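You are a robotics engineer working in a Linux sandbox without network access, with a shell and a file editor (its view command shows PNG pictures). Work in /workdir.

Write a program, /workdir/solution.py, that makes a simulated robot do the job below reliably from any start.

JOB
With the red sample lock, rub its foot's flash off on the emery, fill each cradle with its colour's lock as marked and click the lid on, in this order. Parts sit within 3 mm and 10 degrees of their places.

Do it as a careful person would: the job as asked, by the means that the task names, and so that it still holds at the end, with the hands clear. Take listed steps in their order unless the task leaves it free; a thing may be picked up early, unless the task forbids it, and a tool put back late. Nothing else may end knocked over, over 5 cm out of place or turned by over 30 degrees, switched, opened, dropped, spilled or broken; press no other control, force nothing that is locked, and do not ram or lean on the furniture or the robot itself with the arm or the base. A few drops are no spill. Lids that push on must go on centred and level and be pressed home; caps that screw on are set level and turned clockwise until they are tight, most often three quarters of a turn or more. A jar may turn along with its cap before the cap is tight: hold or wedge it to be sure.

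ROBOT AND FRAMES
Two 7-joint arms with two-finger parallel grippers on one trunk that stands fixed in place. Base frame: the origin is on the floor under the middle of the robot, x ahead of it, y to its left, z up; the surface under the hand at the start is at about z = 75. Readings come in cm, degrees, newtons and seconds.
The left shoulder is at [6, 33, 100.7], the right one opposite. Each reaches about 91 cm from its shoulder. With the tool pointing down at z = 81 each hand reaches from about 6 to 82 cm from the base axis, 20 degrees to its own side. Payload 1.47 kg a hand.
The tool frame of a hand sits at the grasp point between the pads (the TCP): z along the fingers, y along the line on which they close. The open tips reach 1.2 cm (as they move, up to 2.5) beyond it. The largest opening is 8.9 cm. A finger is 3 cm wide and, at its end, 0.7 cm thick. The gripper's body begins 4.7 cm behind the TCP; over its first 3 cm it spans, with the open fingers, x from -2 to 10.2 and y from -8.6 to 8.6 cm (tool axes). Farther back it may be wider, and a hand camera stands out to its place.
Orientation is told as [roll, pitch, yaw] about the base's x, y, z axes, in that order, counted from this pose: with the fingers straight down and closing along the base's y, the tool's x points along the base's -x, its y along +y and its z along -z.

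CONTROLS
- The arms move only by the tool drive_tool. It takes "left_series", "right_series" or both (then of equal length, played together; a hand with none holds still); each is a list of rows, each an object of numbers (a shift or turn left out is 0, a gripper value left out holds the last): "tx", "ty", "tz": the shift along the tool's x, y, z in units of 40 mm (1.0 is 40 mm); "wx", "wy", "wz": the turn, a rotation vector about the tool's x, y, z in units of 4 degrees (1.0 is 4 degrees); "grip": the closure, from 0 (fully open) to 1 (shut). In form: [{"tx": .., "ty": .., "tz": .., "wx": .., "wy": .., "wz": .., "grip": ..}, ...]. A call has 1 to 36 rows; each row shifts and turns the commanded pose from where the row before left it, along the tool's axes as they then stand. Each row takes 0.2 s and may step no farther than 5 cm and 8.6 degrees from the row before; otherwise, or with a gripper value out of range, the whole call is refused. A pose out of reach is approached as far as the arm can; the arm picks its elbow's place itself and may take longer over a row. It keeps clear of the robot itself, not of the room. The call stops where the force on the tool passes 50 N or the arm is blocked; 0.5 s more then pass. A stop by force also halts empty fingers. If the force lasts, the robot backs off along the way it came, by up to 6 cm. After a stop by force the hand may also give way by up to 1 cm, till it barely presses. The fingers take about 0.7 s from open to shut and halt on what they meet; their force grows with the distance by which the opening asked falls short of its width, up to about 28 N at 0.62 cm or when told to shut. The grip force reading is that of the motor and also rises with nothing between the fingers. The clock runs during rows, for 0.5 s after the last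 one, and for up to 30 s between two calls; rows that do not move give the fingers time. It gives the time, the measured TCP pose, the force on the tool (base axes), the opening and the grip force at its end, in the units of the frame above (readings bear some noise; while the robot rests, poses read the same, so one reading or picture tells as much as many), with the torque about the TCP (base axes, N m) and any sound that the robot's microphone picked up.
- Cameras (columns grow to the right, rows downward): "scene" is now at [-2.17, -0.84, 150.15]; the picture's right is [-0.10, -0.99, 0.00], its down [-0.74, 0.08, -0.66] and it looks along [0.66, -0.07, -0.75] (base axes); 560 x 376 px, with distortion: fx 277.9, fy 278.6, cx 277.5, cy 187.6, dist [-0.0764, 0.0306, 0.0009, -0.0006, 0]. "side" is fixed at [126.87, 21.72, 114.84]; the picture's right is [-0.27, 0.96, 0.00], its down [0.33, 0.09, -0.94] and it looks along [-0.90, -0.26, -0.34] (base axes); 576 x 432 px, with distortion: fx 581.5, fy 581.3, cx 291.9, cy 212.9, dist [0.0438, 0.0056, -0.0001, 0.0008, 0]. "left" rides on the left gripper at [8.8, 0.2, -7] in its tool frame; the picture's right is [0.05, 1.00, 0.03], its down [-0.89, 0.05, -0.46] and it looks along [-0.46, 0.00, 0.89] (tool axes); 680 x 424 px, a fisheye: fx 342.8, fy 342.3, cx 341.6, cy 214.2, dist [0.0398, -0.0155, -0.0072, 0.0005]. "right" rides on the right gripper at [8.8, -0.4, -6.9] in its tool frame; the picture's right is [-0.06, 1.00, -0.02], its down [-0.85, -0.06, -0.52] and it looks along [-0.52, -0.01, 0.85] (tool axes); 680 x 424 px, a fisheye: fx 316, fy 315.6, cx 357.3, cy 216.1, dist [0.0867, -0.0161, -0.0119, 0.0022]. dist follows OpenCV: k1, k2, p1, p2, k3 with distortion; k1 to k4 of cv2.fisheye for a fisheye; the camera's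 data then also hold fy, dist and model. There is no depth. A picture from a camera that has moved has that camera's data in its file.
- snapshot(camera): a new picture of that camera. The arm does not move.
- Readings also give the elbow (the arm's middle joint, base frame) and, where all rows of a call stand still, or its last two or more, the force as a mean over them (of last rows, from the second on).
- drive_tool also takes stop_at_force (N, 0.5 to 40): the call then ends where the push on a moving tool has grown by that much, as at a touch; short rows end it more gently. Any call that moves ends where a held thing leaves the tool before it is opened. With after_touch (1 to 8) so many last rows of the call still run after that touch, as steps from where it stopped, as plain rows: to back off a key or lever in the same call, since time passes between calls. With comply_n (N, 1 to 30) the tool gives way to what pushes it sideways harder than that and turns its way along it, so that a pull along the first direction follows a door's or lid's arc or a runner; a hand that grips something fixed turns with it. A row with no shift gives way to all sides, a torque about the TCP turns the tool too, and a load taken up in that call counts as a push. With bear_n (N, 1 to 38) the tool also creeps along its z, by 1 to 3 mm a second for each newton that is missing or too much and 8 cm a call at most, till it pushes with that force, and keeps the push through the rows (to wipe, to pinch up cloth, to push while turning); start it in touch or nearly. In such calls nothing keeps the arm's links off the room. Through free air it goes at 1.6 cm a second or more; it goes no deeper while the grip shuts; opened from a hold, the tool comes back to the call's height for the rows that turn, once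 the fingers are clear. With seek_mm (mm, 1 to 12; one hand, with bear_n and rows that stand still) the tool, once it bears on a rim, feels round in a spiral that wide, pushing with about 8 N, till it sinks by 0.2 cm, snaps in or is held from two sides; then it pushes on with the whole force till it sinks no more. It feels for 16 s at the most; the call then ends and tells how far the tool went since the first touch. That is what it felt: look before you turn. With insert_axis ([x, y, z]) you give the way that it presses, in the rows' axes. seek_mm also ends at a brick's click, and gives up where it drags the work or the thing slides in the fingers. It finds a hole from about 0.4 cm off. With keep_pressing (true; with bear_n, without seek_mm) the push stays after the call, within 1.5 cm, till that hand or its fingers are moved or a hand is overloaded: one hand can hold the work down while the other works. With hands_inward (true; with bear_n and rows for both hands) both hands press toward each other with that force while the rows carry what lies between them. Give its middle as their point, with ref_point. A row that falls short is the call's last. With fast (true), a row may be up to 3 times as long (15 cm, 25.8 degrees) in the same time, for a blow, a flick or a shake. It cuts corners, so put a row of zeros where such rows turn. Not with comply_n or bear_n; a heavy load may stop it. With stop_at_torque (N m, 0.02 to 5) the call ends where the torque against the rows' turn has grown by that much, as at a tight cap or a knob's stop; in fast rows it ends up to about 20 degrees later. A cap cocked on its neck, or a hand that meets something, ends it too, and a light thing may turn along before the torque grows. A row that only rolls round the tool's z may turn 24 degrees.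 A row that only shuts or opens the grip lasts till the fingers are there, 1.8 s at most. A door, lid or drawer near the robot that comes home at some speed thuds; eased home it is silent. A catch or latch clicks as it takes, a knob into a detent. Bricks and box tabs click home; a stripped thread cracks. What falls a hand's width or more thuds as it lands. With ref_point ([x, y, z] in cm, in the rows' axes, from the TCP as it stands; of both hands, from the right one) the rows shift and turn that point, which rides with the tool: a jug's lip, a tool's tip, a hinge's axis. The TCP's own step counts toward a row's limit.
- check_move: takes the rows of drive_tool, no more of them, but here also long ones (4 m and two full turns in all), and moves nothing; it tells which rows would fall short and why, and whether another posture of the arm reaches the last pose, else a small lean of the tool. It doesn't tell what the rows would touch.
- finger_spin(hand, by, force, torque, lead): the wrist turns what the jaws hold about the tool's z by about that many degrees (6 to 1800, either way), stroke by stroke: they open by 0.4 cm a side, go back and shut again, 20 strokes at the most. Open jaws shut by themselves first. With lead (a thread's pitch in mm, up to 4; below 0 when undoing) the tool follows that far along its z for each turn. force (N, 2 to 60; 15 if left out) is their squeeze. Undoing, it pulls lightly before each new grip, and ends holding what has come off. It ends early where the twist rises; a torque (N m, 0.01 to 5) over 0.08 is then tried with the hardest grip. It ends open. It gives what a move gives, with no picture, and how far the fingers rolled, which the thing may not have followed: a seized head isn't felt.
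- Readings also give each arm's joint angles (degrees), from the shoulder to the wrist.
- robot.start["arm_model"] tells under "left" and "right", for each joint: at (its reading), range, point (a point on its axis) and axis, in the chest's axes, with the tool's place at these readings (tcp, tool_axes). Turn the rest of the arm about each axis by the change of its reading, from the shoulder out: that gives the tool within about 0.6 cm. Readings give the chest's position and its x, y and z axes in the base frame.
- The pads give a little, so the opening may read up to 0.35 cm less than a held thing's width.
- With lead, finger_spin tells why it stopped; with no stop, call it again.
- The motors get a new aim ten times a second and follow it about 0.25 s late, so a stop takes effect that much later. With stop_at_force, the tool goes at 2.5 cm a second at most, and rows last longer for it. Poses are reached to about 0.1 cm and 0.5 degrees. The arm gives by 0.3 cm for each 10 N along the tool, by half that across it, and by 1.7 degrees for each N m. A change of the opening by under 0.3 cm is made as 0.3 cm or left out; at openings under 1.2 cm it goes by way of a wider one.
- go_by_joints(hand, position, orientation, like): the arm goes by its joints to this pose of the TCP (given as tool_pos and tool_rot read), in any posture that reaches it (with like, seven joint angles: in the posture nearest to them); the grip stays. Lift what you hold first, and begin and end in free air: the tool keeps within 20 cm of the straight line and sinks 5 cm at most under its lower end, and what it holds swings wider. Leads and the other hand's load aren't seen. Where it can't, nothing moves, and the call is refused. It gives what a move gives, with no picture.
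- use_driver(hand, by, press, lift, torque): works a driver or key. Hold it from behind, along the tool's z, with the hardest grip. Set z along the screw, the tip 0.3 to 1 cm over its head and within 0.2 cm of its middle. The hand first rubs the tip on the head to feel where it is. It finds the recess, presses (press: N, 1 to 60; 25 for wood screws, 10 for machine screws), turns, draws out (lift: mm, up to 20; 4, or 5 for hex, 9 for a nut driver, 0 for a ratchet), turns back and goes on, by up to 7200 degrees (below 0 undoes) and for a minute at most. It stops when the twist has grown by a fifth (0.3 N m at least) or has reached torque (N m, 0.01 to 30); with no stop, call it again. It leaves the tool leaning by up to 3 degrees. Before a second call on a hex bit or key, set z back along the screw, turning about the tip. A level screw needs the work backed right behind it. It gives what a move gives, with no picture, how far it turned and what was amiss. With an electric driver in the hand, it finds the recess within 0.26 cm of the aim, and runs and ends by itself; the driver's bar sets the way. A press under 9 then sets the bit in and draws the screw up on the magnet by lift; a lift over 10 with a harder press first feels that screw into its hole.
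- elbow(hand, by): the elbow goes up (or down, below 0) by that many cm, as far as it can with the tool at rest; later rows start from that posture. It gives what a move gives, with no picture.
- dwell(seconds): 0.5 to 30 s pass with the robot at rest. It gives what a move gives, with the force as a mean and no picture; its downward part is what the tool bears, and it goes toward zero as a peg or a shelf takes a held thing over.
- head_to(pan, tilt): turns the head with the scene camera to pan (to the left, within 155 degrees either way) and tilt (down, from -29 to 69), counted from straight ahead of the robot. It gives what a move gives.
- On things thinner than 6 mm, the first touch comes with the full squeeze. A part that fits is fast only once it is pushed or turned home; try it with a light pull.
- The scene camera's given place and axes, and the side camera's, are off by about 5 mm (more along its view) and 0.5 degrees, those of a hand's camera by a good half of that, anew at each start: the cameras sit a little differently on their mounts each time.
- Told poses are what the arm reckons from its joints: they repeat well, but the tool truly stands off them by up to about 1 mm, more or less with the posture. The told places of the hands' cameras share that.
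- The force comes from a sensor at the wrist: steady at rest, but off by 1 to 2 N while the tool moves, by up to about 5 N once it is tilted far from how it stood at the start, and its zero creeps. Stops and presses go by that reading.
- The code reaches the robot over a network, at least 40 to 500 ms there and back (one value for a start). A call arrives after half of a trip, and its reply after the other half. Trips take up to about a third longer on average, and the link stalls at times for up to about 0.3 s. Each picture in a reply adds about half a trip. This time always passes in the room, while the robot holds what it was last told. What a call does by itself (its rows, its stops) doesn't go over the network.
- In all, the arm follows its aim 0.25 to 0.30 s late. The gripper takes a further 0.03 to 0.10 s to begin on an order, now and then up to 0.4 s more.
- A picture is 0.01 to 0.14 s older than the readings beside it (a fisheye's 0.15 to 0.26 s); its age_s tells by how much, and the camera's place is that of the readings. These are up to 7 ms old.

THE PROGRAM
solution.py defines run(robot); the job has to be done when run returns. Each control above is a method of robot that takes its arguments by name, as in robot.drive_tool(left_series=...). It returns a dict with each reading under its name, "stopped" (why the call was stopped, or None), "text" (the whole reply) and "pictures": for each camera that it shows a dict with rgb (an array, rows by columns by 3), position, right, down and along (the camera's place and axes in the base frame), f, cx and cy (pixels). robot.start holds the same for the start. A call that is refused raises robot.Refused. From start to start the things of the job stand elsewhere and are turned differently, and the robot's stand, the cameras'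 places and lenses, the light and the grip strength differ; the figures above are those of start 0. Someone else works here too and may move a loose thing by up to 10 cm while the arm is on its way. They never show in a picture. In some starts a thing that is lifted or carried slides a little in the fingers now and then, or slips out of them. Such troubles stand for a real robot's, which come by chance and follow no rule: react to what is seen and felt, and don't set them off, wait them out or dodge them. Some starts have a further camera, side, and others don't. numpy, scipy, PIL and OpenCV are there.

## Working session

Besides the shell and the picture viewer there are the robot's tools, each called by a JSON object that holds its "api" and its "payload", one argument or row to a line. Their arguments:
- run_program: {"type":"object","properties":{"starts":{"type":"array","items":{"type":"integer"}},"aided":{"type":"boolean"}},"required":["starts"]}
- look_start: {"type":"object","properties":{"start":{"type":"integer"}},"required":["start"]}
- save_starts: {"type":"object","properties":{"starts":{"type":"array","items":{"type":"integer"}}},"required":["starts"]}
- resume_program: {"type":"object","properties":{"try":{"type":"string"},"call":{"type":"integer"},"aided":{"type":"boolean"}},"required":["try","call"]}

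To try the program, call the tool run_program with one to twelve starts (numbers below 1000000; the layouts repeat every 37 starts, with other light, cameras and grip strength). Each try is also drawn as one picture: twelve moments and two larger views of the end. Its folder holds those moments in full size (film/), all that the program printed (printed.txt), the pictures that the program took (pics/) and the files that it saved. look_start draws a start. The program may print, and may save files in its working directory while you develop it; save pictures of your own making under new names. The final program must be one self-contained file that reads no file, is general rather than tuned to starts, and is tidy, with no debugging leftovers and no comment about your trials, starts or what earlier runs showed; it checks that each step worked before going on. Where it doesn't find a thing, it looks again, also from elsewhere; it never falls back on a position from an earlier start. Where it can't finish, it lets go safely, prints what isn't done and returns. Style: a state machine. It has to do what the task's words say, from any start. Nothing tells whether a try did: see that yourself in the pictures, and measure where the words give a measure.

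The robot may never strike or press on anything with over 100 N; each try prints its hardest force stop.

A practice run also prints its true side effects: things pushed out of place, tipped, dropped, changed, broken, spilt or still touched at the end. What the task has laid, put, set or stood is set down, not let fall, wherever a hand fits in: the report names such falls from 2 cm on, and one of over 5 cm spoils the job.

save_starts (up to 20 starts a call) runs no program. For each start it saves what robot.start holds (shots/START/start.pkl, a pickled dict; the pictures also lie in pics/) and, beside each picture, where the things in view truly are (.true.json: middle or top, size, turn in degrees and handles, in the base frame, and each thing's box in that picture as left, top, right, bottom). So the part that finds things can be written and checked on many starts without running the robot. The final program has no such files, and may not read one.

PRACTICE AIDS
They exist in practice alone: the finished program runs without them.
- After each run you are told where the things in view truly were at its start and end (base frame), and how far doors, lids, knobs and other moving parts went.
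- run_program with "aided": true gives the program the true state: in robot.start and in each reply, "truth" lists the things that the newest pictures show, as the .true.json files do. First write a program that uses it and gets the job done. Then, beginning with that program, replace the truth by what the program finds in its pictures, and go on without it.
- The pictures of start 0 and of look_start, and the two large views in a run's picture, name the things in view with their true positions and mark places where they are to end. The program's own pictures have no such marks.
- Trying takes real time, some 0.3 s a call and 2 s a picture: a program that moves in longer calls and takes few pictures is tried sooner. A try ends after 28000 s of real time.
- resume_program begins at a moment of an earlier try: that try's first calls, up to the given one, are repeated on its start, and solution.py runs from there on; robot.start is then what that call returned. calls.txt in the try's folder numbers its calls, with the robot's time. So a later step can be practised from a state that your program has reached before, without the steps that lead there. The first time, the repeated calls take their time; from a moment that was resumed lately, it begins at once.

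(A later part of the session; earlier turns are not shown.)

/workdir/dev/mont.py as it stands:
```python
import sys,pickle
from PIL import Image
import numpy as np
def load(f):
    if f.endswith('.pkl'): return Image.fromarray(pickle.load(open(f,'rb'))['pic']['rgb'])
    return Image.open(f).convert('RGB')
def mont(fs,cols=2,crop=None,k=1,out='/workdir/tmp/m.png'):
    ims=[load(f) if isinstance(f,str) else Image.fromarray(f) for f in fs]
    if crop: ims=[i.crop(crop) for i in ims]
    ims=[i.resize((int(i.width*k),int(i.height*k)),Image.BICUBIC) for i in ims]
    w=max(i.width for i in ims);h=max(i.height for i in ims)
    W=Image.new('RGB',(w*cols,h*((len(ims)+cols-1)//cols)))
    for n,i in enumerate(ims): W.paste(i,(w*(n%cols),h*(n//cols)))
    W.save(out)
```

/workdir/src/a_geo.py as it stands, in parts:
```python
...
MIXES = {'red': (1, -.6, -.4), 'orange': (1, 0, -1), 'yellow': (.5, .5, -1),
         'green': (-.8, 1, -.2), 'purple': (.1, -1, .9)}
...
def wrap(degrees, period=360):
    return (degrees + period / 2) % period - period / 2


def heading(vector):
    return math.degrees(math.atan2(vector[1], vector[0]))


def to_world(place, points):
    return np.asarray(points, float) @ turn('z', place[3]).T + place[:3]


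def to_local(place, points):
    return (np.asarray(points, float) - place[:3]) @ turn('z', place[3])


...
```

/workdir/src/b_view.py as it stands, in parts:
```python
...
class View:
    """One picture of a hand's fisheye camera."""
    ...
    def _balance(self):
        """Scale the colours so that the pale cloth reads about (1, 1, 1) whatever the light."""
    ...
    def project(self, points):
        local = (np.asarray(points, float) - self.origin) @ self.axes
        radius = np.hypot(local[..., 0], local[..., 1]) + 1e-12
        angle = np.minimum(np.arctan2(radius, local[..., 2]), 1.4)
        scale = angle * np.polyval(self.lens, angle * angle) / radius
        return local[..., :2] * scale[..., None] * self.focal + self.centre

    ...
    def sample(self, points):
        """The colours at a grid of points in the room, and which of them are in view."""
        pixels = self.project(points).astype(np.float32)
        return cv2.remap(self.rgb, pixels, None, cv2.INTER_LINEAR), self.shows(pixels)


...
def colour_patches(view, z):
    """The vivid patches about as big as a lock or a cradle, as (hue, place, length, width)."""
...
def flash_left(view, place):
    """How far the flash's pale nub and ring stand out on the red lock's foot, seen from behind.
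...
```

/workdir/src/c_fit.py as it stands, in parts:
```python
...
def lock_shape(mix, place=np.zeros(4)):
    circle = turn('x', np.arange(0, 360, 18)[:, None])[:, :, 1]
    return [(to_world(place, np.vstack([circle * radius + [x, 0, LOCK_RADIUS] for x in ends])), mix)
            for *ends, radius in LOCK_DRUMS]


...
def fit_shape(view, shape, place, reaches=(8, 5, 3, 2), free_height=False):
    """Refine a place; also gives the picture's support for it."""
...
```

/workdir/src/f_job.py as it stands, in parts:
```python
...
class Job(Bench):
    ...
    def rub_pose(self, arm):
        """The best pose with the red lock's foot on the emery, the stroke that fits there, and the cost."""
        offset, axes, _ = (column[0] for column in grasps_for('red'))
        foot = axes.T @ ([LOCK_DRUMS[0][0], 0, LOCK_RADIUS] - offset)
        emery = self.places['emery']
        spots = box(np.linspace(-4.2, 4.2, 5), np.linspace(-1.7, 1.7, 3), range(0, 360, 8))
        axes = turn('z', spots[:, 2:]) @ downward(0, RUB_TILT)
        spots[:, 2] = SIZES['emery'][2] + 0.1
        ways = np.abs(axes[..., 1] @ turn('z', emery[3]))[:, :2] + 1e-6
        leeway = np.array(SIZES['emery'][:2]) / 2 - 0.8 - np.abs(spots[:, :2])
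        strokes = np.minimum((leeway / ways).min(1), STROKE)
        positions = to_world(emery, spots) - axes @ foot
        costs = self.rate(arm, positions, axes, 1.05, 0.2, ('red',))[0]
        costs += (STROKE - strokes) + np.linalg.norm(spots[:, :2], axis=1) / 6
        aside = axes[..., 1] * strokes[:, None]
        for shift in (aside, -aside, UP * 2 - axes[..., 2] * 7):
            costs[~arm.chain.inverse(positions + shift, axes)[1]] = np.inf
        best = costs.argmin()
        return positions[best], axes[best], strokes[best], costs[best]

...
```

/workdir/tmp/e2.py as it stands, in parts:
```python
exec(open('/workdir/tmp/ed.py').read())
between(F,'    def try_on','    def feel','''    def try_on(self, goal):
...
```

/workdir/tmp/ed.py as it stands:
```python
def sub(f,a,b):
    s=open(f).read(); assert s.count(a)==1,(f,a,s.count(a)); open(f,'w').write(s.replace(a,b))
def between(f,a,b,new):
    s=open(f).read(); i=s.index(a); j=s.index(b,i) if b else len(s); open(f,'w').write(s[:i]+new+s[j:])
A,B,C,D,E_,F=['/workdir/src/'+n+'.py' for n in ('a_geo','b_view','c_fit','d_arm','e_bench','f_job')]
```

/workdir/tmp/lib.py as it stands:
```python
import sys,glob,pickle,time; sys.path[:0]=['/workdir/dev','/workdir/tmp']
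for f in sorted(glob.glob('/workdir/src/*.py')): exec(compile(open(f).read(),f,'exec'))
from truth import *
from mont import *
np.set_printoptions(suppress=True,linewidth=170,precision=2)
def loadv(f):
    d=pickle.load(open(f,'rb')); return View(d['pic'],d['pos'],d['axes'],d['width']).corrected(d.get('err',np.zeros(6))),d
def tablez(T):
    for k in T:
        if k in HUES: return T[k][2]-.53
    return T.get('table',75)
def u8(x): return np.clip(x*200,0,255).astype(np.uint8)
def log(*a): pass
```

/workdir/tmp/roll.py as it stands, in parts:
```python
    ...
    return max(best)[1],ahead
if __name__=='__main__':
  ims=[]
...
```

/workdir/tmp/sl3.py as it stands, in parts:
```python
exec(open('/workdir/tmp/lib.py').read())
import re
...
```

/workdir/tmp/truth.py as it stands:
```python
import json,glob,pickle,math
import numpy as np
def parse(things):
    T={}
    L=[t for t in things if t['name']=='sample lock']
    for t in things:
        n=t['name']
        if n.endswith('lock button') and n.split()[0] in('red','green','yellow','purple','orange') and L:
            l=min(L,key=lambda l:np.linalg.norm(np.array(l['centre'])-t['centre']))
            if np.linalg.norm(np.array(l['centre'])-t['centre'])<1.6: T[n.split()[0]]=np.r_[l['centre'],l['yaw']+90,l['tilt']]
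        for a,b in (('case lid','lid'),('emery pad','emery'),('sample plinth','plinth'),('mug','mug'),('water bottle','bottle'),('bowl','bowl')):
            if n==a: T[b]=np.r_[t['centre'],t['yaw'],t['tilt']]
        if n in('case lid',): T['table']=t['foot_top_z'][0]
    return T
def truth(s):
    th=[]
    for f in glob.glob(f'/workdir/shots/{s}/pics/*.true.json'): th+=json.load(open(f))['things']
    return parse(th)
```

{"api": "run_program", "payload": {
  "starts": [148,153,157,161,162,164,166,168,169,172]
}}

```text
start 148: the program ran to its end; ended at 1124 s after 557 calls; force stops 0; side effects: none; picture: runs/049_start148/film.png
truly, at the start (base frame, cm): sample lock middle [72.7, 15.4, 75.5], turned -62.0 degrees; sample lock middle [63.9, -7.4, 75.5], turned -120.0 degrees; sample lock middle [67.3, 3.6, 75.5], turned -180.0 degrees; sample lock middle [70.9, 7.5, 75.5], turned -125.0 degrees; sample lock middle [61.3, 1.8, 75.5], turned -38.0 degrees; case lid middle [53.4, -16.0, 76.3], turned -88.0 degrees; green lock button middle [64.9, -8.0, 75.5], slid to -0.0 (shut 0.0, open 0.4); mug middle [55.4, -37.9, 79.7], turned -157.0 degrees; yellow lock button middle [67.3, 2.4, 75.5], slid to -0.0 (shut 0.0, open 0.4); lid middle [64.7, -48.6, 96.0], turned 83.0 degrees; sample plinth middle [75.9, -2.7, 75.9], turned -125.0 degrees; purple lock button middle [71.8, 6.9, 75.5], slid to -0.0 (shut 0.0, open 0.4); bowl middle [71.8, -38.8, 77.1], turned 60.0 degrees; cord lock button middle [80.7, -17.2, 75.5], slid to -0.0 (shut 0.0, open 0.4); water bottle middle [64.7, -48.6, 85.6], turned 83.0 degrees; cord lock middle [81.8, -17.2, 75.5], turned -1.0 degrees
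truly, at the end (base frame, cm): sample lock middle [76.6, -3.3, 76.9], turned 55.0 degrees; sample lock middle [79.9, 1.3, 76.9], turned 54.0 degrees; sample lock middle [78.3, -1.0, 76.9], turned 55.0 degrees; sample lock middle [75.0, -5.6, 76.9], turned 55.0 degrees; sample lock middle [73.5, -7.8, 76.9], turned 55.0 degrees; case lid middle [75.9, -2.8, 76.6], turned -125.0 degrees; lid middle [64.7, -48.6, 96.0], turned 83.0 degrees; mug middle [55.4, -37.9, 79.7], turned -157.0 degrees; water bottle middle [64.7, -48.6, 85.6], turned 83.0 degrees
truly, parts that move: green lock button slides from 0 (shut) to 4 (open) mm: -0 at the start, -0 to -0 on the way, -0 at the end; yellow lock button slides from 0 (shut) to 4 (open) mm: -0 at the start, -0 to -0 on the way, -0 at the end; purple lock button slides from 0 (shut) to 4 (open) mm: -0 at the start, -0 to -0 on the way, -0 at the end; cord lock button slides from 0 (shut) to 4 (open) mm: -0 at the start, -0 to -0 on the way, -0 at the end; orange lock button slides from 0 (shut) to 4 (open) mm: -0 at the start, -0 to -0 on the way, -0 at the end; red lock button slides from 0 (shut) to 4 (open) mm: -0 at the start, -0 to -0 on the way, -0 at the end

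start 153: the program ran to its end; ended at 874 s after 408 calls; force stops 0; side effects: none; picture: runs/049_start153/film.png
truly, at the start (base frame, cm): sample lock middle [34.5, 53.5, 75.3], turned -42.0 degrees; sample lock middle [34.5, 38.2, 75.3], turned -73.0 degrees; sample lock middle [42.6, 25.3, 75.3], turned -154.0 degrees; sample lock middle [40.0, 47.0, 75.3], turned -122.0 degrees; sample lock middle [36.6, 48.1, 75.3], turned -26.0 degrees; case lid middle [46.6, 14.9, 76.1], turned -56.0 degrees; mug middle [58.3, 1.1, 79.2], turned -89.0 degrees; lid middle [69.6, -2.2, 95.7], turned 97.0 degrees; yellow lock button middle [43.1, 24.3, 75.3], slid to -0.0 (shut 0.0, open 0.4); green lock button middle [35.6, 38.5, 75.3], slid to -0.0 (shut 0.0, open 0.4); orange lock button middle [37.1, 49.1, 75.3], slid to -0.0 (shut 0.0, open 0.4); water bottle middle [69.6, -2.2, 85.4], turned 97.0 degrees; purple lock button middle [40.9, 46.4, 75.3], slid to -0.0 (shut 0.0, open 0.4); bowl middle [68.0, 12.0, 77.1], turned 61.0 degrees; red lock button middle [35.3, 54.4, 75.3], slid to -0.0 (shut 0.0, open 0.4); sample plinth middle [46.9, 40.1, 75.7], turned -94.0 degrees
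truly, at the end (base frame, cm): sample lock middle [47.8, 40.0, 76.7], turned 85.0 degrees; sample lock middle [48.3, 45.5, 76.7], turned 86.0 degrees; sample lock middle [48.1, 42.8, 76.7], turned 85.0 degrees; sample lock middle [47.6, 37.3, 76.7], turned 86.0 degrees; sample lock middle [47.4, 34.4, 76.7], turned 86.0 degrees; case lid middle [46.9, 40.1, 76.4], turned 86.0 degrees; yellow lock button middle [46.9, 42.9, 76.7], slid to -0.0 (shut 0.0, open 0.4); green lock button middle [47.1, 45.6, 76.7], slid to -0.0 (shut 0.0, open 0.4); red lock button middle [46.7, 40.1, 76.7], slid to -0.0 (shut 0.0, open 0.4); purple lock button middle [46.5, 37.4, 76.7], slid to -0.0 (shut 0.0, open 0.4); orange lock button middle [46.3, 34.5, 76.7], slid to -0.0 (shut 0.0, open 0.4); sample plinth middle [46.9, 40.1, 75.7], turned -94.0 degrees; emery pad middle [46.3, 54.7, 75.4], turned -97.0 degrees; springless cord lock middle [59.8, 47.0, 75.3], turned 64.0 degrees; cord lock button middle [60.3, 48.1, 75.3], slid to -0.0 (shut 0.0, open 0.4); cord lock button middle [61.6, 43.5, 75.3], slid to -0.0 (shut 0.0, open 0.4)
truly, parts that move: yellow lock button slides from 0 (shut) to 4 (open) mm: -0 at the start, -0 to -0 on the way, -0 at the end; green lock button slides from 0 (shut) to 4 (open) mm: -0 at the start, -0 to -0 on the way, -0 at the end; orange lock button slides from 0 (shut) to 4 (open) mm: -0 at the start, -0 to -0 on the way, -0 at the end; purple lock button slides from 0 (shut) to 4 (open) mm: -0 at the start, -0 to -0 on the way, -0 at the end; red lock button slides from 0 (shut) to 4 (open) mm: -0 at the start, -0 to -0 on the way, -0 at the end; cord lock button slides from 0 (shut) to 4 (open) mm: -0 at the start, -0 to -0 on the way, -0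 at the end

start 157: the program ran to its end; ended at 896 s after 408 calls; force stops 0; side effects: none; picture: runs/049_start157/film.png
truly, at the start (base frame, cm): sample lock middle [57.2, 46.5, 76.3], turned -70.0 degrees; sample lock middle [51.0, 26.1, 76.3], turned -53.0 degrees; sample lock middle [47.6, 32.0, 76.3], turned -162.0 degrees; sample lock middle [62.0, 46.4, 76.3], turned -95.0 degrees; sample lock middle [49.8, 40.2, 76.3], turned -29.0 degrees; case lid middle [43.9, 13.0, 77.1], turned -133.0 degrees; lid middle [75.9, -8.7, 96.8], turned 80.0 degrees; mug middle [61.9, -9.2, 80.2], turned 176.0 degrees; emery pad middle [55.1, 55.5, 76.5], turned -66.0 degrees; orange lock button middle [50.3, 41.2, 76.3], slid to -0.0 (shut 0.0, open 0.4); red lock button middle [58.2, 46.9, 76.3], slid to -0.0 (shut 0.0, open 0.4); water bottle middle [75.9, -8.7, 86.4], turned 80.0 degrees; yellow lock button middle [48.0, 30.9, 76.3], slid to -0.0 (shut 0.0, open 0.4); purple lock button middle [63.1, 46.3, 76.3], slid to -0.0 (shut 0.0, open 0.4); sample plinth middle [57.6, 34.6, 76.7], turned -83.0 degrees; bowl middle [73.1, 5.7, 77.9], turned 68.0 degrees
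truly, at the end (base frame, cm): sample lock middle [58.7, 34.6, 77.8], turned 96.0 degrees; sample lock middle [58.1, 40.2, 77.8], turned 97.0 degrees; sample lock middle [58.4, 37.4, 77.8], turned 97.0 degrees; sample lock middle [59.0, 31.9, 77.8], turned 97.0 degrees; sample lock middle [59.4, 29.1, 77.8], turned 96.0 degrees; case lid middle [57.8, 34.6, 77.5], turned 97.0 degrees; green lock button middle [57.0, 40.1, 77.8], slid to -0.0 (shut 0.0, open 0.4); yellow lock button middle [57.3, 37.3, 77.8], slid to -0.0 (shut 0.0, open 0.4); emery pad middle [55.1, 55.6, 76.5], turned -66.0 degrees; red lock button middle [57.6, 34.5, 77.8], slid to -0.0 (shut 0.0, open 0.4); purple lock button middle [57.9, 31.8, 77.8], slid to -0.0 (shut 0.0, open 0.4); sample plinth middle [57.8, 34.6, 76.7], turned -83.0 degrees; orange lock button middle [58.3, 29.0, 77.8], slid to -0.0 (shut 0.0, open 0.4)
truly, parts that move: orange lock button slides from 0 (shut) to 4 (open) mm: -0 at the start, -0 to -0 on the way, -0 at the end; red lock button slides from 0 (shut) to 4 (open) mm: -0 at the start, -0 to -0 on the way, -0 at the end; yellow lock button slides from 0 (shut) to 4 (open) mm: -0 at the start, -0 to -0 on the way, -0 at the end; purple lock button slides from 0 (shut) to 4 (open) mm: -0 at the start, -0 to -0 on the way, -0 at the end; green lock button slides from 0 (shut) to 4 (open) mm: -0 at the start, -0 to -0 on the way, -0 at the end; cord lock button slides from 0 (shut) to 4 (open) mm: -0 at the start, -0 to -0 on the way, -0 at the end

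start 161: the program ran to its end; ended at 818 s after 398 calls; force stops 0; side effects: none; picture: runs/049_start161/film.png
truly, at the start (base frame, cm): sample lock middle [70.3, 23.3, 75.1], turned -60.0 degrees; sample lock middle [57.8, 8.8, 75.1], turned -104.0 degrees; sample lock middle [60.9, 7.4, 75.1], turned 128.0 degrees; sample lock middle [66.1, 12.4, 75.1], turned 177.0 degrees; sample lock middle [60.4, 12.7, 75.1], turned -46.0 degrees; case lid middle [52.4, -14.5, 75.9], turned 178.0 degrees; yellow lock button middle [60.0, 6.7, 75.1], slid to -0.0 (shut 0.0, open 0.4); green lock button middle [58.9, 8.5, 75.1], slid to -0.0 (shut 0.0, open 0.4); sample plinth middle [65.6, 3.5, 75.5], turned -138.0 degrees; lid middle [53.9, -41.6, 95.5], turned 64.0 degrees; bowl middle [61.5, -28.6, 76.8], turned 92.0 degrees; mug middle [44.2, -37.0, 79.6], turned -130.0 degrees; cord lock button middle [71.1, -11.6, 75.1], slid to -0.0 (shut 0.0, open 0.4); orange lock button middle [61.2, 13.5, 75.1], slid to -0.0 (shut 0.0, open 0.4); cord lock middle [72.2, -11.6, 75.1], turned -1.0 degrees; purple lock button middle [66.0, 11.3, 75.1], slid to -0.0 (shut 0.0, open 0.4)
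truly, at the end (base frame, cm): sample lock middle [66.4, 2.8, 76.5], turned 43.0 degrees; sample lock middle [70.6, 6.5, 76.5], turned 42.0 degrees; sample lock middle [68.4, 4.7, 76.5], turned 42.0 degrees; sample lock middle [64.3, 0.9, 76.5], turned 42.0 degrees; sample lock middle [62.2, -0.9, 76.5], turned 41.0 degrees; case lid middle [65.7, 3.5, 76.2], turned 42.0 degrees; lid middle [53.9, -41.6, 95.5], turned 64.0 degrees; mug middle [44.2, -37.0, 79.6], turned -130.0 degrees; water bottle middle [53.9, -41.6, 85.2], turned 64.0 degrees
truly, parts that move: yellow lock button slides from 0 (shut) to 4 (open) mm: -0 at the start, -0 to -0 on the way, -0 at the end; green lock button slides from 0 (shut) to 4 (open) mm: -0 at the start, -0 to -0 on the way, -0 at the end; cord lock button slides from 0 (shut) to 4 (open) mm: -0 at the start, -0 to -0 on the way, -0 at the end; orange lock button slides from 0 (shut) to 4 (open) mm: -0 at the start, -0 to -0 on the way, -0 at the end; purple lock button slides from 0 (shut) to 4 (open) mm: -0 at the start, -0 to -0 on the way, -0 at the end; red lock button slides from 0 (shut) to 4 (open) mm: -0 at the start, -0 to -0 on the way, -0 at the end

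start 162: the program ran to its end; ended at 848 s after 437 calls; force stops 0; side effects: none; picture: runs/049_start162/film.png
truly, at the start (base frame, cm): sample lock middle [70.2, 6.5, 76.4], turned -53.0 degrees; sample lock middle [64.8, -4.7, 76.4], turned -122.0 degrees; sample lock middle [56.8, -10.9, 76.4], turned 117.0 degrees; sample lock middle [68.1, 0.7, 76.4], turned -168.0 degrees; sample lock middle [60.0, -7.0, 76.4], turned -40.0 degrees; case lid middle [53.2, -33.4, 77.2], turned 72.0 degrees; yellow lock button middle [55.8, -11.5, 76.4], slid to -0.0 (shut 0.0, open 0.4); orange lock button middle [60.8, -6.1, 76.4], slid to -0.0 (shut 0.0, open 0.4); red lock button middle [71.1, 7.2, 76.4], slid to -0.0 (shut 0.0, open 0.4); purple lock button middle [68.3, -0.4, 76.4], slid to -0.0 (shut 0.0, open 0.4); mug middle [48.6, -54.3, 80.4], turned -149.0 degrees; lid middle [56.6, -60.6, 96.8], turned 64.0 degrees; green lock button middle [65.7, -5.4, 76.4], slid to -0.0 (shut 0.0, open 0.4); bowl middle [64.6, -48.3, 78.2], turned 88.0 degrees; sample plinth middle [70.2, -13.4, 76.8], turned -146.0 degrees
truly, at the end (base frame, cm): sample lock middle [70.8, -14.3, 77.8], turned 34.0 degrees; sample lock middle [75.5, -11.1, 77.8], turned 34.0 degrees; sample lock middle [73.2, -12.6, 77.8], turned 34.0 degrees; sample lock middle [68.5, -15.8, 77.8], turned 35.0 degrees; sample lock middle [66.2, -17.4, 77.8], turned 35.0 degrees; case lid middle [70.3, -13.5, 77.5], turned -146.0 degrees; lid middle [56.6, -60.6, 96.8], turned 64.0 degrees; mug middle [48.6, -54.3, 80.4], turned -149.0 degrees; water bottle middle [56.6, -60.6, 86.5], turned 64.0 degrees
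truly, parts that move: yellow lock button slides from 0 (shut) to 4 (open) mm: -0 at the start, -0 to -0 on the way, -0 at the end; orange lock button slides from 0 (shut) to 4 (open) mm: -0 at the start, -0 to -0 on the way, -0 at the end; red lock button slides from 0 (shut) to 4 (open) mm: -0 at the start, -0 to -0 on the way, -0 at the end; purple lock button slides from 0 (shut) to 4 (open) mm: -0 at the start, -0 to -0 on the way, -0 at the end; green lock button slides from 0 (shut) to 4 (open) mm: -0 at the start, -0 to -0 on the way, -0 at the end; cord lock button slides from 0 (shut) to 4 (open) mm: -0 at the start, -0 to -0 on the way, -0 at the end

start 164: the program ran to its end; ended at 965 s after 487 calls; force stops 0; side effects: none; picture: runs/049_start164/film.png
truly, at the start (base frame, cm): sample lock middle [43.0, 33.7, 76.0], turned -18.0 degrees; sample lock middle [46.8, 39.8, 76.0], turned -103.0 degrees; sample lock middle [48.3, 26.1, 76.0], turned -171.0 degrees; sample lock middle [52.0, 41.1, 76.0], turned -97.0 degrees; sample lock middle [51.2, 35.7, 76.0], turned 15.0 degrees; case lid middle [57.5, 12.9, 76.8], turned 129.0 degrees; green lock button middle [47.9, 39.6, 76.0], slid to -0.0 (shut 0.0, open 0.4); purple lock button middle [53.1, 41.0, 76.0], slid to -0.0 (shut 0.0, open 0.4); red lock button middle [43.3, 34.7, 76.0], slid to -0.0 (shut 0.0, open 0.4); orange lock button middle [50.9, 36.8, 76.0], slid to -0.0 (shut 0.0, open 0.4); yellow lock button middle [48.5, 25.0, 76.0], slid to -0.0 (shut 0.0, open 0.4); emery pad middle [61.0, 53.6, 76.2], turned -46.0 degrees; mug middle [65.4, -5.9, 80.6], turned -142.0 degrees; lid middle [76.9, -8.0, 96.5], turned 99.0 degrees; sample plinth middle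 [58.8, 33.8, 76.4], turned -87.0 degrees; water bottle middle [76.9, -8.0, 86.1], turned 99.0 degrees
truly, at the end (base frame, cm): sample lock middle [59.8, 33.9, 77.4], turned 93.0 degrees; sample lock middle [59.5, 39.5, 77.4], turned 93.0 degrees; sample lock middle [59.7, 36.7, 77.4], turned 94.0 degrees; sample lock middle [60.1, 31.1, 77.4], turned 93.0 degrees; sample lock middle [60.2, 28.2, 77.4], turned 93.0 degrees; case lid middle [59.0, 33.8, 77.1], turned -87.0 degrees; green lock button middle [58.4, 39.4, 77.4], slid to -0.0 (shut 0.0, open 0.4); yellow lock button middle [58.5, 36.6, 77.4], slid to -0.0 (shut 0.0, open 0.4); red lock button middle [58.7, 33.8, 77.4], slid to -0.0 (shut 0.0, open 0.4); purple lock button middle [58.9, 31.1, 77.4], slid to -0.0 (shut 0.0, open 0.4); sample plinth middle [59.0, 33.8, 76.4], turned -87.0 degrees; emery pad middle [61.0, 53.6, 76.2], turned -46.0 degrees; orange lock button middle [59.1, 28.2, 77.4], slid to -0.0 (shut 0.0, open 0.4)
truly, parts that move: green lock button slides from 0 (shut) to 4 (open) mm: -0 at the start, -0 to -0 on the way, -0 at the end; purple lock button slides from 0 (shut) to 4 (open) mm: -0 at the start, -0 to -0 on the way, -0 at the end; red lock button slides from 0 (shut) to 4 (open) mm: -0 at the start, -0 to -0 on the way, -0 at the end; orange lock button slides from 0 (shut) to 4 (open) mm: -0 at the start, -0 to -0 on the way, -0 at the end; yellow lock button slides from 0 (shut) to 4 (open) mm: -0 at the start, -0 to -0 on the way, -0 at the end; cord lock button slides from 0 (shut) to 4 (open) mm: -0 at the start, -0 to -0 on the way, -0 at the end
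review: the fingers did not shut on the purple
review: the purple did not sit right
cover: the lid is no longer where it was

start 166: the program ran to its end; ended at 865 s after 401 calls; force stops 0; side effects: none; picture: runs/049_start166/film.png
truly, at the start (base frame, cm): sample lock middle [64.2, 23.1, 76.3], turned -98.0 degrees; sample lock middle [55.5, 7.9, 76.3], turned -144.0 degrees; sample lock middle [50.4, 10.8, 76.3], turned 157.0 degrees; sample lock middle [56.3, 15.7, 76.3], turned -180.0 degrees; sample lock middle [60.3, 10.7, 76.3], turned -67.0 degrees; case lid middle [49.0, -3.2, 77.2], turned -146.0 degrees; yellow lock button middle [50.0, 9.8, 76.3], slid to -0.0 (shut 0.0, open 0.4); green lock button middle [56.2, 7.0, 76.3], slid to -0.0 (shut 0.0, open 0.4); purple lock button middle [56.3, 14.6, 76.3], slid to -0.0 (shut 0.0, open 0.4); mug middle [43.8, -35.1, 80.9], turned -149.0 degrees; orange lock button middle [61.3, 11.1, 76.3], slid to -0.0 (shut 0.0, open 0.4); lid middle [53.5, -42.5, 96.8], turned 63.0 degrees; red lock button middle [65.3, 23.0, 76.3], slid to -0.0 (shut 0.0, open 0.4); sample plinth middle [68.2, 3.8, 76.8], turned -178.0 degrees; bowl middle [61.2, -31.3, 78.1], turned 29.0 degrees; cord lock button middle [71.5, -11.1, 76.3], slid to -0.0 (shut 0.0, open 0.4)
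truly, at the end (base frame, cm): sample lock middle [68.2, 2.8, 77.8], turned 3.0 degrees; sample lock middle [73.8, 3.1, 77.8], turned 3.0 degrees; sample lock middle [71.0, 2.9, 77.7], turned 3.0 degrees; sample lock middle [65.5, 2.7, 77.8], turned 3.0 degrees; sample lock middle [62.8, 2.7, 77.8], turned 3.0 degrees; case lid middle [68.2, 3.8, 77.5], turned 3.0 degrees; lid middle [53.5, -42.5, 96.8], turned 63.0 degrees; mug middle [43.8, -35.1, 80.9], turned -149.0 degrees; water bottle middle [53.5, -42.5, 86.5], turned 63.0 degrees; marker pen middle [62.1, -51.7, 76.7], turned 123.0 degrees; bowl middle [61.2, -31.3, 78.1], turned 29.0 degrees
truly, parts that move: yellow lock button slides from 0 (shut) to 4 (open) mm: -0 at the start, -0 to -0 on the way, -0 at the end; green lock button slides from 0 (shut) to 4 (open) mm: -0 at the start, -0 to -0 on the way, -0 at the end; purple lock button slides from 0 (shut) to 4 (open) mm: -0 at the start, -0 to -0 on the way, -0 at the end; orange lock button slides from 0 (shut) to 4 (open) mm: -0 at the start, -0 to -0 on the way, -0 at the end; red lock button slides from 0 (shut) to 4 (open) mm: -0 at the start, -0 to -0 on the way, -0 at the end; cord lock button slides from 0 (shut) to 4 (open) mm: -0 at the start, -0 to -0 on the way, -0 at the end

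start 168: the program ran to its end; ended at 1090 s after 430 calls; force stops 0; side effects: none; picture: runs/049_start168/film.png
truly, at the start (base frame, cm): sample lock middle [64.9, 16.4, 76.2], turned -79.0 degrees; sample lock middle [63.2, 3.5, 76.2], turned -102.0 degrees; sample lock middle [50.4, -0.1, 76.2], turned 176.0 degrees; sample lock middle [60.7, 14.1, 76.2], turned -144.0 degrees; sample lock middle [57.2, 4.5, 76.2], turned -35.0 degrees; case lid middle [50.5, -16.4, 77.0], turned -23.0 degrees; yellow lock button middle [50.3, -1.2, 76.2], slid to -0.0 (shut 0.0, open 0.4); mug middle [50.0, -36.9, 80.5], turned -161.0 degrees; orange lock button middle [57.8, 5.5, 76.2], slid to -0.0 (shut 0.0, open 0.4); green lock button middle [64.3, 3.2, 76.2], slid to -0.0 (shut 0.0, open 0.4); bowl middle [68.2, -29.6, 77.8], turned -5.0 degrees; lid middle [62.9, -46.2, 96.6], turned 70.0 degrees; purple lock button middle [61.4, 13.2, 76.2], slid to -0.0 (shut 0.0, open 0.4); sample plinth middle [70.7, 2.2, 76.6], turned -84.0 degrees; water bottle middle [62.9, -46.2, 86.3], turned 70.0 degrees; red lock button middle [66.0, 16.6, 76.2], slid to -0.0 (shut 0.0, open 0.4)
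truly, at the end (base frame, cm): sample lock middle [71.6, 2.3, 77.6], turned 96.0 degrees; sample lock middle [71.1, 7.9, 77.6], turned 95.0 degrees; sample lock middle [71.3, 5.0, 77.6], turned 96.0 degrees; sample lock middle [71.9, -0.5, 77.6], turned 96.0 degrees; sample lock middle [72.3, -3.3, 77.6], turned 99.0 degrees; case lid middle [70.7, 2.1, 77.3], turned -84.0 degrees; lid middle [62.9, -46.2, 96.6], turned 70.0 degrees; mug middle [50.0, -36.9, 80.5], turned -161.0 degrees; water bottle middle [62.9, -46.2, 86.3], turned 70.0 degrees
truly, parts that move: yellow lock button slides from 0 (shut) to 4 (open) mm: -0 at the start, -0 to -0 on the way, -0 at the end; orange lock button slides from 0 (shut) to 4 (open) mm: -0 at the start, -0 to -0 on the way, -0 at the end; green lock button slides from 0 (shut) to 4 (open) mm: -0 at the start, -0 to -0 on the way, -0 at the end; purple lock button slides from 0 (shut) to 4 (open) mm: -0 at the start, -0 to -0 on the way, -0 at the end; red lock button slides from 0 (shut) to 4 (open) mm: -0 at the start, -0 to -0 on the way, -0 at the end; cord lock button slides from 0 (shut) to 4 (open) mm: -0 at the start, -0 to -0 on the way, -0 at the end

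start 169: the program ran to its end; ended at 1305 s after 567 calls; force stops 0; side effects: none; picture: runs/049_start169/film.png
truly, at the start (base frame, cm): sample lock middle [31.0, 38.8, 75.9], turned -26.0 degrees; sample lock middle [36.4, 40.0, 75.9], turned -40.0 degrees; sample lock middle [40.3, 23.4, 75.9], turned -172.0 degrees; sample lock middle [34.5, 43.5, 75.9], turned -80.0 degrees; sample lock middle [33.2, 32.2, 75.9], turned 11.0 degrees; case lid middle [45.7, 11.1, 76.7], turned -23.0 degrees; mug middle [60.1, 0.0, 80.2], turned -105.0 degrees; purple lock button middle [35.6, 43.7, 75.9], slid to -0.0 (shut 0.0, open 0.4); lid middle [72.0, -4.4, 96.4], turned 111.0 degrees; green lock button middle [37.1, 40.9, 75.9], slid to -0.0 (shut 0.0, open 0.4); red lock button middle [31.5, 39.8, 75.9], slid to -0.0 (shut 0.0, open 0.4); emery pad middle [50.9, 52.0, 76.1], turned -135.0 degrees; sample plinth middle [45.3, 38.4, 76.3], turned -89.0 degrees; orange lock button middle [33.0, 33.3, 75.9], slid to -0.0 (shut 0.0, open 0.4); yellow lock button middle [40.5, 22.3, 75.9], slid to -0.0 (shut 0.0, open 0.4); water bottle middle [72.0, -4.4, 86.0], turned 111.0 degrees
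truly, at the end (base frame, cm): sample lock middle [46.3, 38.4, 77.4], turned 91.0 degrees; sample lock middle [46.1, 44.0, 77.4], turned 91.0 degrees; sample lock middle [46.3, 41.0, 77.4], turned 91.0 degrees; sample lock middle [46.4, 35.4, 77.4], turned 91.0 degrees; sample lock middle [46.4, 32.9, 77.4], turned 91.0 degrees; case lid middle [45.3, 38.3, 77.1], turned 91.0 degrees; green lock button middle [45.0, 44.0, 77.4], slid to -0.0 (shut 0.0, open 0.4); yellow lock button middle [45.2, 41.0, 77.4], slid to -0.0 (shut 0.0, open 0.4); red lock button middle [45.2, 38.4, 77.4], slid to -0.0 (shut 0.0, open 0.4); purple lock button middle [45.3, 35.4, 77.4], slid to -0.0 (shut 0.0, open 0.4); sample plinth middle [45.3, 38.3, 76.3], turned -89.0 degrees; orange lock button middle [45.2, 32.8, 77.4], slid to -0.0 (shut 0.0, open 0.4); emery pad middle [50.9, 52.0, 76.1], turned -135.0 degrees; springless cord lock middle [57.8, 45.3, 75.9], turned 67.0 degrees; cord lock button middle [58.3, 46.4, 75.9], slid to -0.0 (shut 0.0, open 0.4); cord lock button middle [59.8, 41.9, 75.9], slid to -0.0 (shut 0.0, open 0.4)
truly, parts that move: purple lock button slides from 0 (shut) to 4 (open) mm: -0 at the start, -0 to -0 on the way, -0 at the end; green lock button slides from 0 (shut) to 4 (open) mm: -0 at the start, -0 to -0 on the way, -0 at the end; red lock button slides from 0 (shut) to 4 (open) mm: -0 at the start, -0 to -0 on the way, -0 at the end; orange lock button slides from 0 (shut) to 4 (open) mm: -0 at the start, -0 to -0 on the way, -0 at the end; yellow lock button slides from 0 (shut) to 4 (open) mm: -0 at the start, -0 to -0 on the way, -0 at the end; cord lock button slides from 0 (shut) to 4 (open) mm: -0 at the start, -0 to -0 on the way, -0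 at the end

start 172: the program ran to its end; ended at 933 s after 464 calls; force stops 0; side effects: none; picture: runs/049_start172/film.png
truly, at the start (base frame, cm): sample lock middle [70.1, -0.8, 76.1], turned -83.0 degrees; sample lock middle [55.5, -10.6, 76.1], turned -137.0 degrees; sample lock middle [55.1, -5.5, 76.1], turned 140.0 degrees; sample lock middle [62.8, -8.7, 76.1], turned -138.0 degrees; sample lock middle [59.7, -6.7, 76.1], turned -47.0 degrees; case lid middle [53.1, -28.1, 77.0], turned 33.0 degrees; green lock button middle [56.2, -11.4, 76.1], slid to -0.0 (shut 0.0, open 0.4); yellow lock button middle [54.3, -6.4, 76.1], slid to -0.0 (shut 0.0, open 0.4); orange lock button middle [60.5, -5.9, 76.1], slid to -0.0 (shut 0.0, open 0.4); purple lock button middle [63.5, -9.5, 76.1], slid to -0.0 (shut 0.0, open 0.4); sample plinth middle [67.6, -14.3, 76.6], turned -150.0 degrees; bowl middle [60.2, -45.5, 77.8], turned 31.0 degrees; mug middle [43.8, -55.2, 80.7], turned -144.0 degrees; lid middle [58.5, -58.6, 96.6], turned 20.0 degrees; cord lock button middle [71.3, -30.0, 76.1], slid to -0.0 (shut 0.0, open 0.4); cord lock middle [72.4, -30.2, 76.1], turned -7.0 degrees
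truly, at the end (base frame, cm): sample lock middle [68.2, -15.1, 77.6], turned 30.0 degrees; sample lock middle [73.0, -12.3, 77.5], turned 31.0 degrees; sample lock middle [70.6, -13.6, 77.6], turned 30.0 degrees; sample lock middle [65.8, -16.6, 77.6], turned 30.0 degrees; sample lock middle [63.3, -17.9, 77.6], turned 30.0 degrees; case lid middle [67.7, -14.3, 77.3], turned 30.0 degrees; mug middle [43.8, -55.2, 80.7], turned -144.0 degrees; lid middle [58.5, -58.6, 96.6], turned 20.0 degrees; water bottle middle [58.5, -58.6, 86.3], turned 20.0 degrees; bowl middle [60.2, -45.5, 77.8], turned 31.0 degrees
truly, parts that move: green lock button slides from 0 (shut) to 4 (open) mm: -0 at the start, -0 to -0 on the way, -0 at the end; yellow lock button slides from 0 (shut) to 4 (open) mm: -0 at the start, -0 to -0 on the way, -0 at the end; orange lock button slides from 0 (shut) to 4 (open) mm: -0 at the start, -0 to -0 on the way, -0 at the end; purple lock button slides from 0 (shut) to 4 (open) mm: -0 at the start, -0 to -0 on the way, -0 at the end; cord lock button slides from 0 (shut) to 4 (open) mm: -0 at the start, -0 to -0 on the way, -0 at the end; red lock button slides from 0 (shut) to 4 (open) mm: -0 at the start, -0 to -0 on the way, -0 at the end
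```

```bash
cd /workdir && cat > tmp/foot2.py <<'EOF'
exec(open('/workdir/tmp/lib.py').read())
import json,os
from PIL import Image
def loadp(f):
    p=json.load(open(f[:-4]+'.json')); p['rgb']=np.array(Image.open(f).convert('RGB'))
    ax=np.array([p['right'],p['down'],p['along']]).T
    v=View.__new__(View); v.rgb=p['rgb'].astype(np.float32); v.origin=np.array(p['position']); v.axes=Rotation.from_matrix(ax).as_matrix()
    v.focal=np.array([p['f'],p['fy']]); v.centre=np.array([p['cx'],p['cy']]); v.lens=np.r_[p['dist'][3::-1],1.]
    m=np.zeros(v.rgb.shape[:2],np.uint8); cv2.circle(m,tuple(v.centre.astype(int).tolist()),int(v.focal[0]),1,-1); m[:3]=0; m[-3:]=0; v.open=m; v._balance(); return v
if __name__=='__main__' and len(sys.argv)>2:
    rows=[]
    for a in sys.argv[2:]:
        s,z=a.split(':'); z=float(z); ims=[]
        for f in sorted(glob.glob('/workdir/runs/%s_start%s/pics/*.png'%(sys.argv[1],s))):
            if not f.endswith(('left.png','right.png')): continue
            p=json.load(open(f[:-4]+'.json'))
            if p['position'][2]-z>14 or p['along'][2]<-.92: continue
            v=loadp(f)
            for hue,pl,l,w in colour_patches(v,z):
                if abs(wrap(hue))>11 or np.linalg.norm((pl[:3]-v.origin)[:2])<5.5 or np.linalg.norm(pl[:3]-v.origin)>19: continue
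                try: pl,sup=max((fit_shape(v,lock_shape(MIXES['red']),np.r_[pl[:2],z-.525,heading(pl[:3]-v.origin)+da],(14,8,5,3,2),True) for da in (0,-20,20)),key=lambda r:r[1])
                except Exception: continue
                e=to_local(pl,v.origin)
                if sup<.3 or e[0]>-5 or abs(e[1])>.6*-e[0]: continue
                ys,zs=np.meshgrid(np.arange(-.75,.75,.01),np.arange(1.6,-.15,-.01))
                rgb,_=v.sample(to_world(pl,np.dstack([np.full_like(ys,-1.15),ys,zs])))
                im=u8(rgb*1.2).copy(); cv2.putText(im,'%s #%s %.2f'%(s,os.path.basename(f)[:3],flash_left(v,pl)),(2,172),0,.42,(0,0,255),1); ims.append(im)
        print(s,len(ims)); ims=ims[:4]; ims+=[np.zeros((175,150,3),np.uint8)]*(4-len(ims)); rows.append(np.hstack(ims))
    if len(rows)%2: rows.append(rows[0]*0)
    Image.fromarray(np.vstack([np.hstack(rows[i:i+2]) for i in range(0,len(rows),2)])).save('/workdir/tmp/feet.png')
EOF
ls runs/049_start164/pics | grep -c png; grep -c snapshot runs/049_start164/calls.txt; python3 tmp/foot2.py 049 148:75.5 153:75.3 157:76.3 161:75.1 162:76.4 164:76.0 166:76.3 168:76.2 169:75.9 172:76.1
```

```text
72
68
148 5
153 9
157 5
161 7
162 7
164 9
166 7
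168 5
169 11
172 12
```

View /workdir/tmp/feet.png

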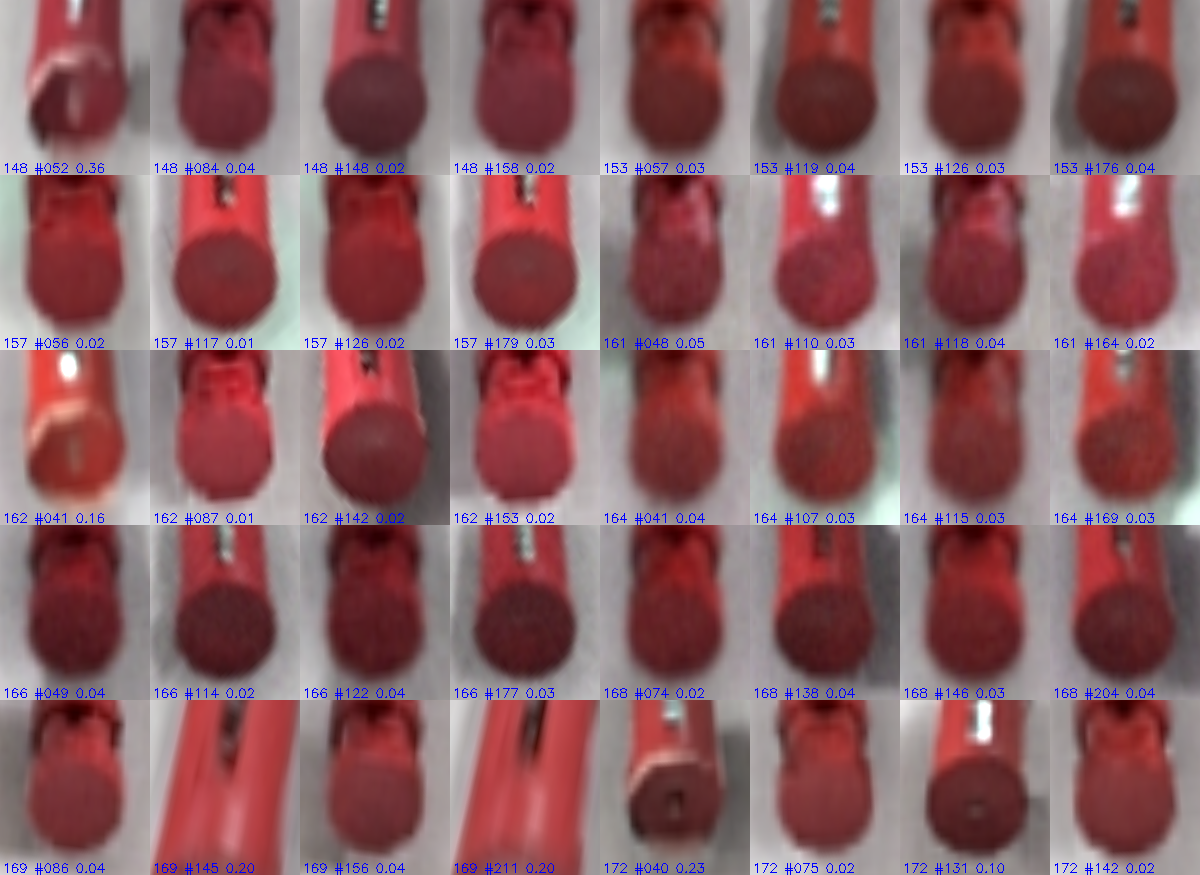

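```bash
cd /workdir && python3 - <<'EOF'
exec(open('/workdir/tmp/ed.py').read())
f='/workdir/tmp/foot2.py'
sub(f,"(14,8,5,3,2),True) for da in (0,-20,20))","(8,5,3,2)) for da in (0,-20,20,180,160,200))")
sub(f,"ims=ims[:4];","ims=ims[-4:];")
EOF
python3 tmp/foot2.py 049 148:75.5 153:75.3 157:76.3 161:75.1 162:76.4 164:76.0 166:76.3 168:76.2 169:75.9 172:76.1; grep -n snapshot runs/049_start164/calls.txt | awk '{printf "%s ", $1}' | sed 's/[0-9]*://g'
```

```text
148 3
153 8
157 4
161 3
162 3
164 5
166 6
168 5
169 8
172 4
8 10 13 15 17 19 27 29 32 44 80 82 85 87 89 98 134 136 138 140 142 154 171 173 176 188 205 207 209 221 237 239 241 253 269 271 273 275 286 302 304 306 323 325 327 354 357 360 364 376 389 392 395 402 410 417 424 431 438 440 442 446 450 452 454 456 459 467 
```

View /workdir/tmp/feet.png

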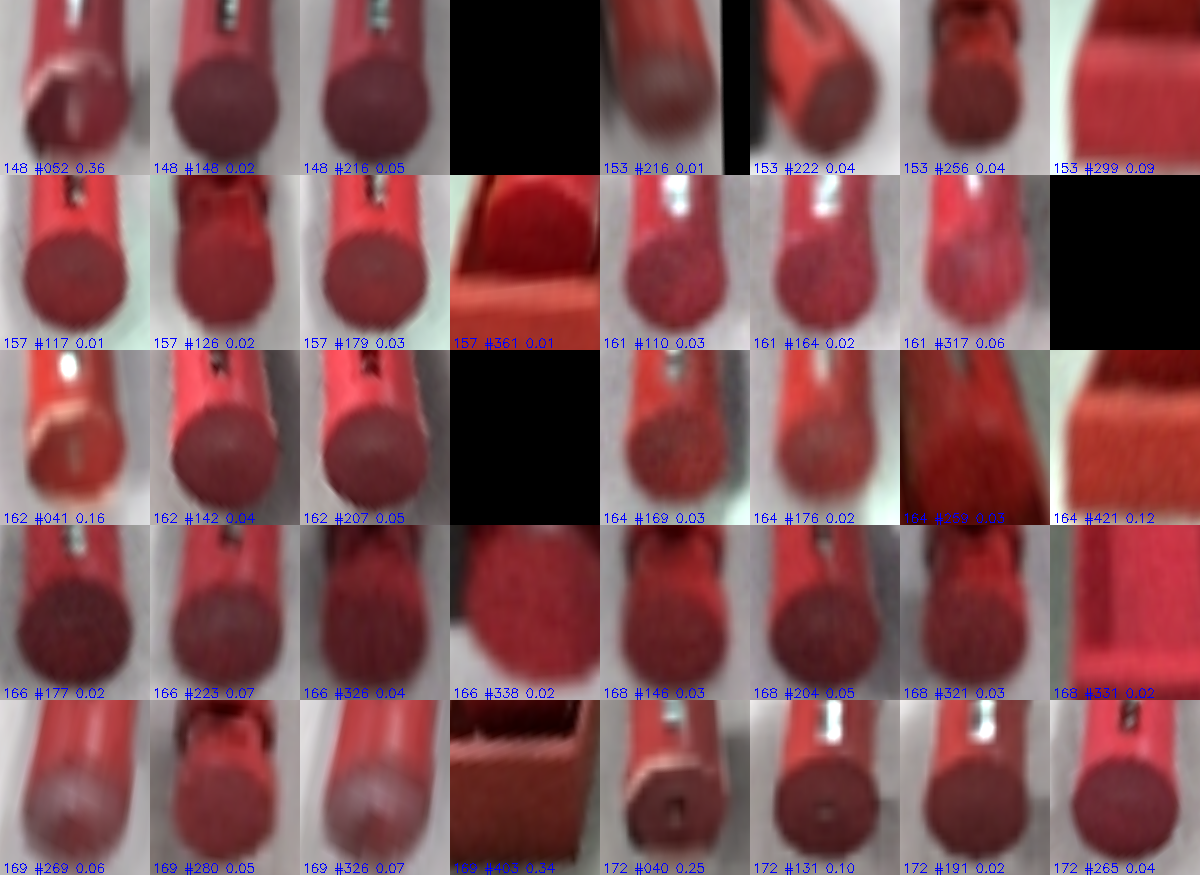

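```bash
cd /workdir && cat > tmp/v1.py <<'EOF'
import sys; sys.argv=sys.argv[:1]
exec(open('/workdir/tmp/foot2.py').read())
def crop(f,p,r,size):
    v=loadp(f); c=v.project(np.array(p)); d=np.linalg.norm(v.origin-p); h=r*v.focal[0]/d
    M=np.array([[2*h/size,0,c[0]-h],[0,2*h/size,c[1]-h]])
    im=u8(cv2.warpAffine(v.rgb,M,(size,size),flags=cv2.INTER_CUBIC|cv2.WARP_INVERSE_MAP)*1.2).copy()
    cv2.putText(im,f.split('start')[1].replace('/pics/',' ')[:8],(2,12),0,.45,(255,255,0),1); return im
g=lambda s,n: glob.glob('/workdir/runs/049_start%d/pics/%03d_*.png'%(s,n))[0]
ims=[crop(g(169,n),[31.0,38.8,75.9],1.6,230) for n in (145,211,269,326)]
ims+=[crop(g(164,n),[60.0,31.1,77.4],2.2,230) for n in (221,237,269,302,323,325,327,354,357,360,364,376,389,392,395,402,410,417,424,438)]
Image.fromarray(np.vstack([np.hstack(ims[i:i+6]) for i in range(0,24,6)])).save('/workdir/tmp/v1.png')
EOF
python3 tmp/v1.py
```

```text
Traceback (most recent call last):
  File "/workdir/tmp/v1.py", line 10, in <module>
    ims+=[crop(g(164,n),[60.0,31.1,77.4],2.2,230) for n in (221,237,269,302,323,325,327,354,357,360,364,376,389,392,395,402,410,417,424,438)]
               ~^^^^^^^
  File "/workdir/tmp/v1.py", line 8, in <lambda>
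    g=lambda s,n: glob.glob('/workdir/runs/049_start%d/pics/%03d_*.png'%(s,n))[0]
                  ~~~~~~~~~~~~~~~~~~~~~~~~~~~~~~~~~~~~~~~~~~~~~~~~~~~~~~~~~~~~^^^
IndexError: list index out of range
```

View /workdir/tmp/v1.png

```text
The path /workdir/tmp/v1.png does not exist. Please provide a valid path.
```

```bash
cd /workdir && ls runs/049_start164/pics/*.png | sed 's/.*\///;s/_.*//' | tr '\n' ' '; python3 - <<'EOF'
exec(open('/workdir/tmp/ed.py').read())
sub('/workdir/tmp/v1.py',"for n in (221,237,269,302,323,325,327,354,357,360,364,376,389,392,395,402,410,417,424,438)]","for n in [int(os.path.basename(f)[:3]) for f in sorted(glob.glob('/workdir/runs/049_start164/pics/*.png'))][-32:-12]]")
EOF
python3 tmp/v1.py
```

```text
000 000 000 000 011 013 017 019 021 024 034 037 041 056 104 107 110 112 115 125 167 169 171 174 176 189 206 209 212 225 242 244 247 259 276 278 280 293 309 311 314 316 327 344 346 348 366 368 370 398 401 405 409 421 435 438 441 448 457 464 471 479 486 488 490 494 499 501 503 505 508 516 
```

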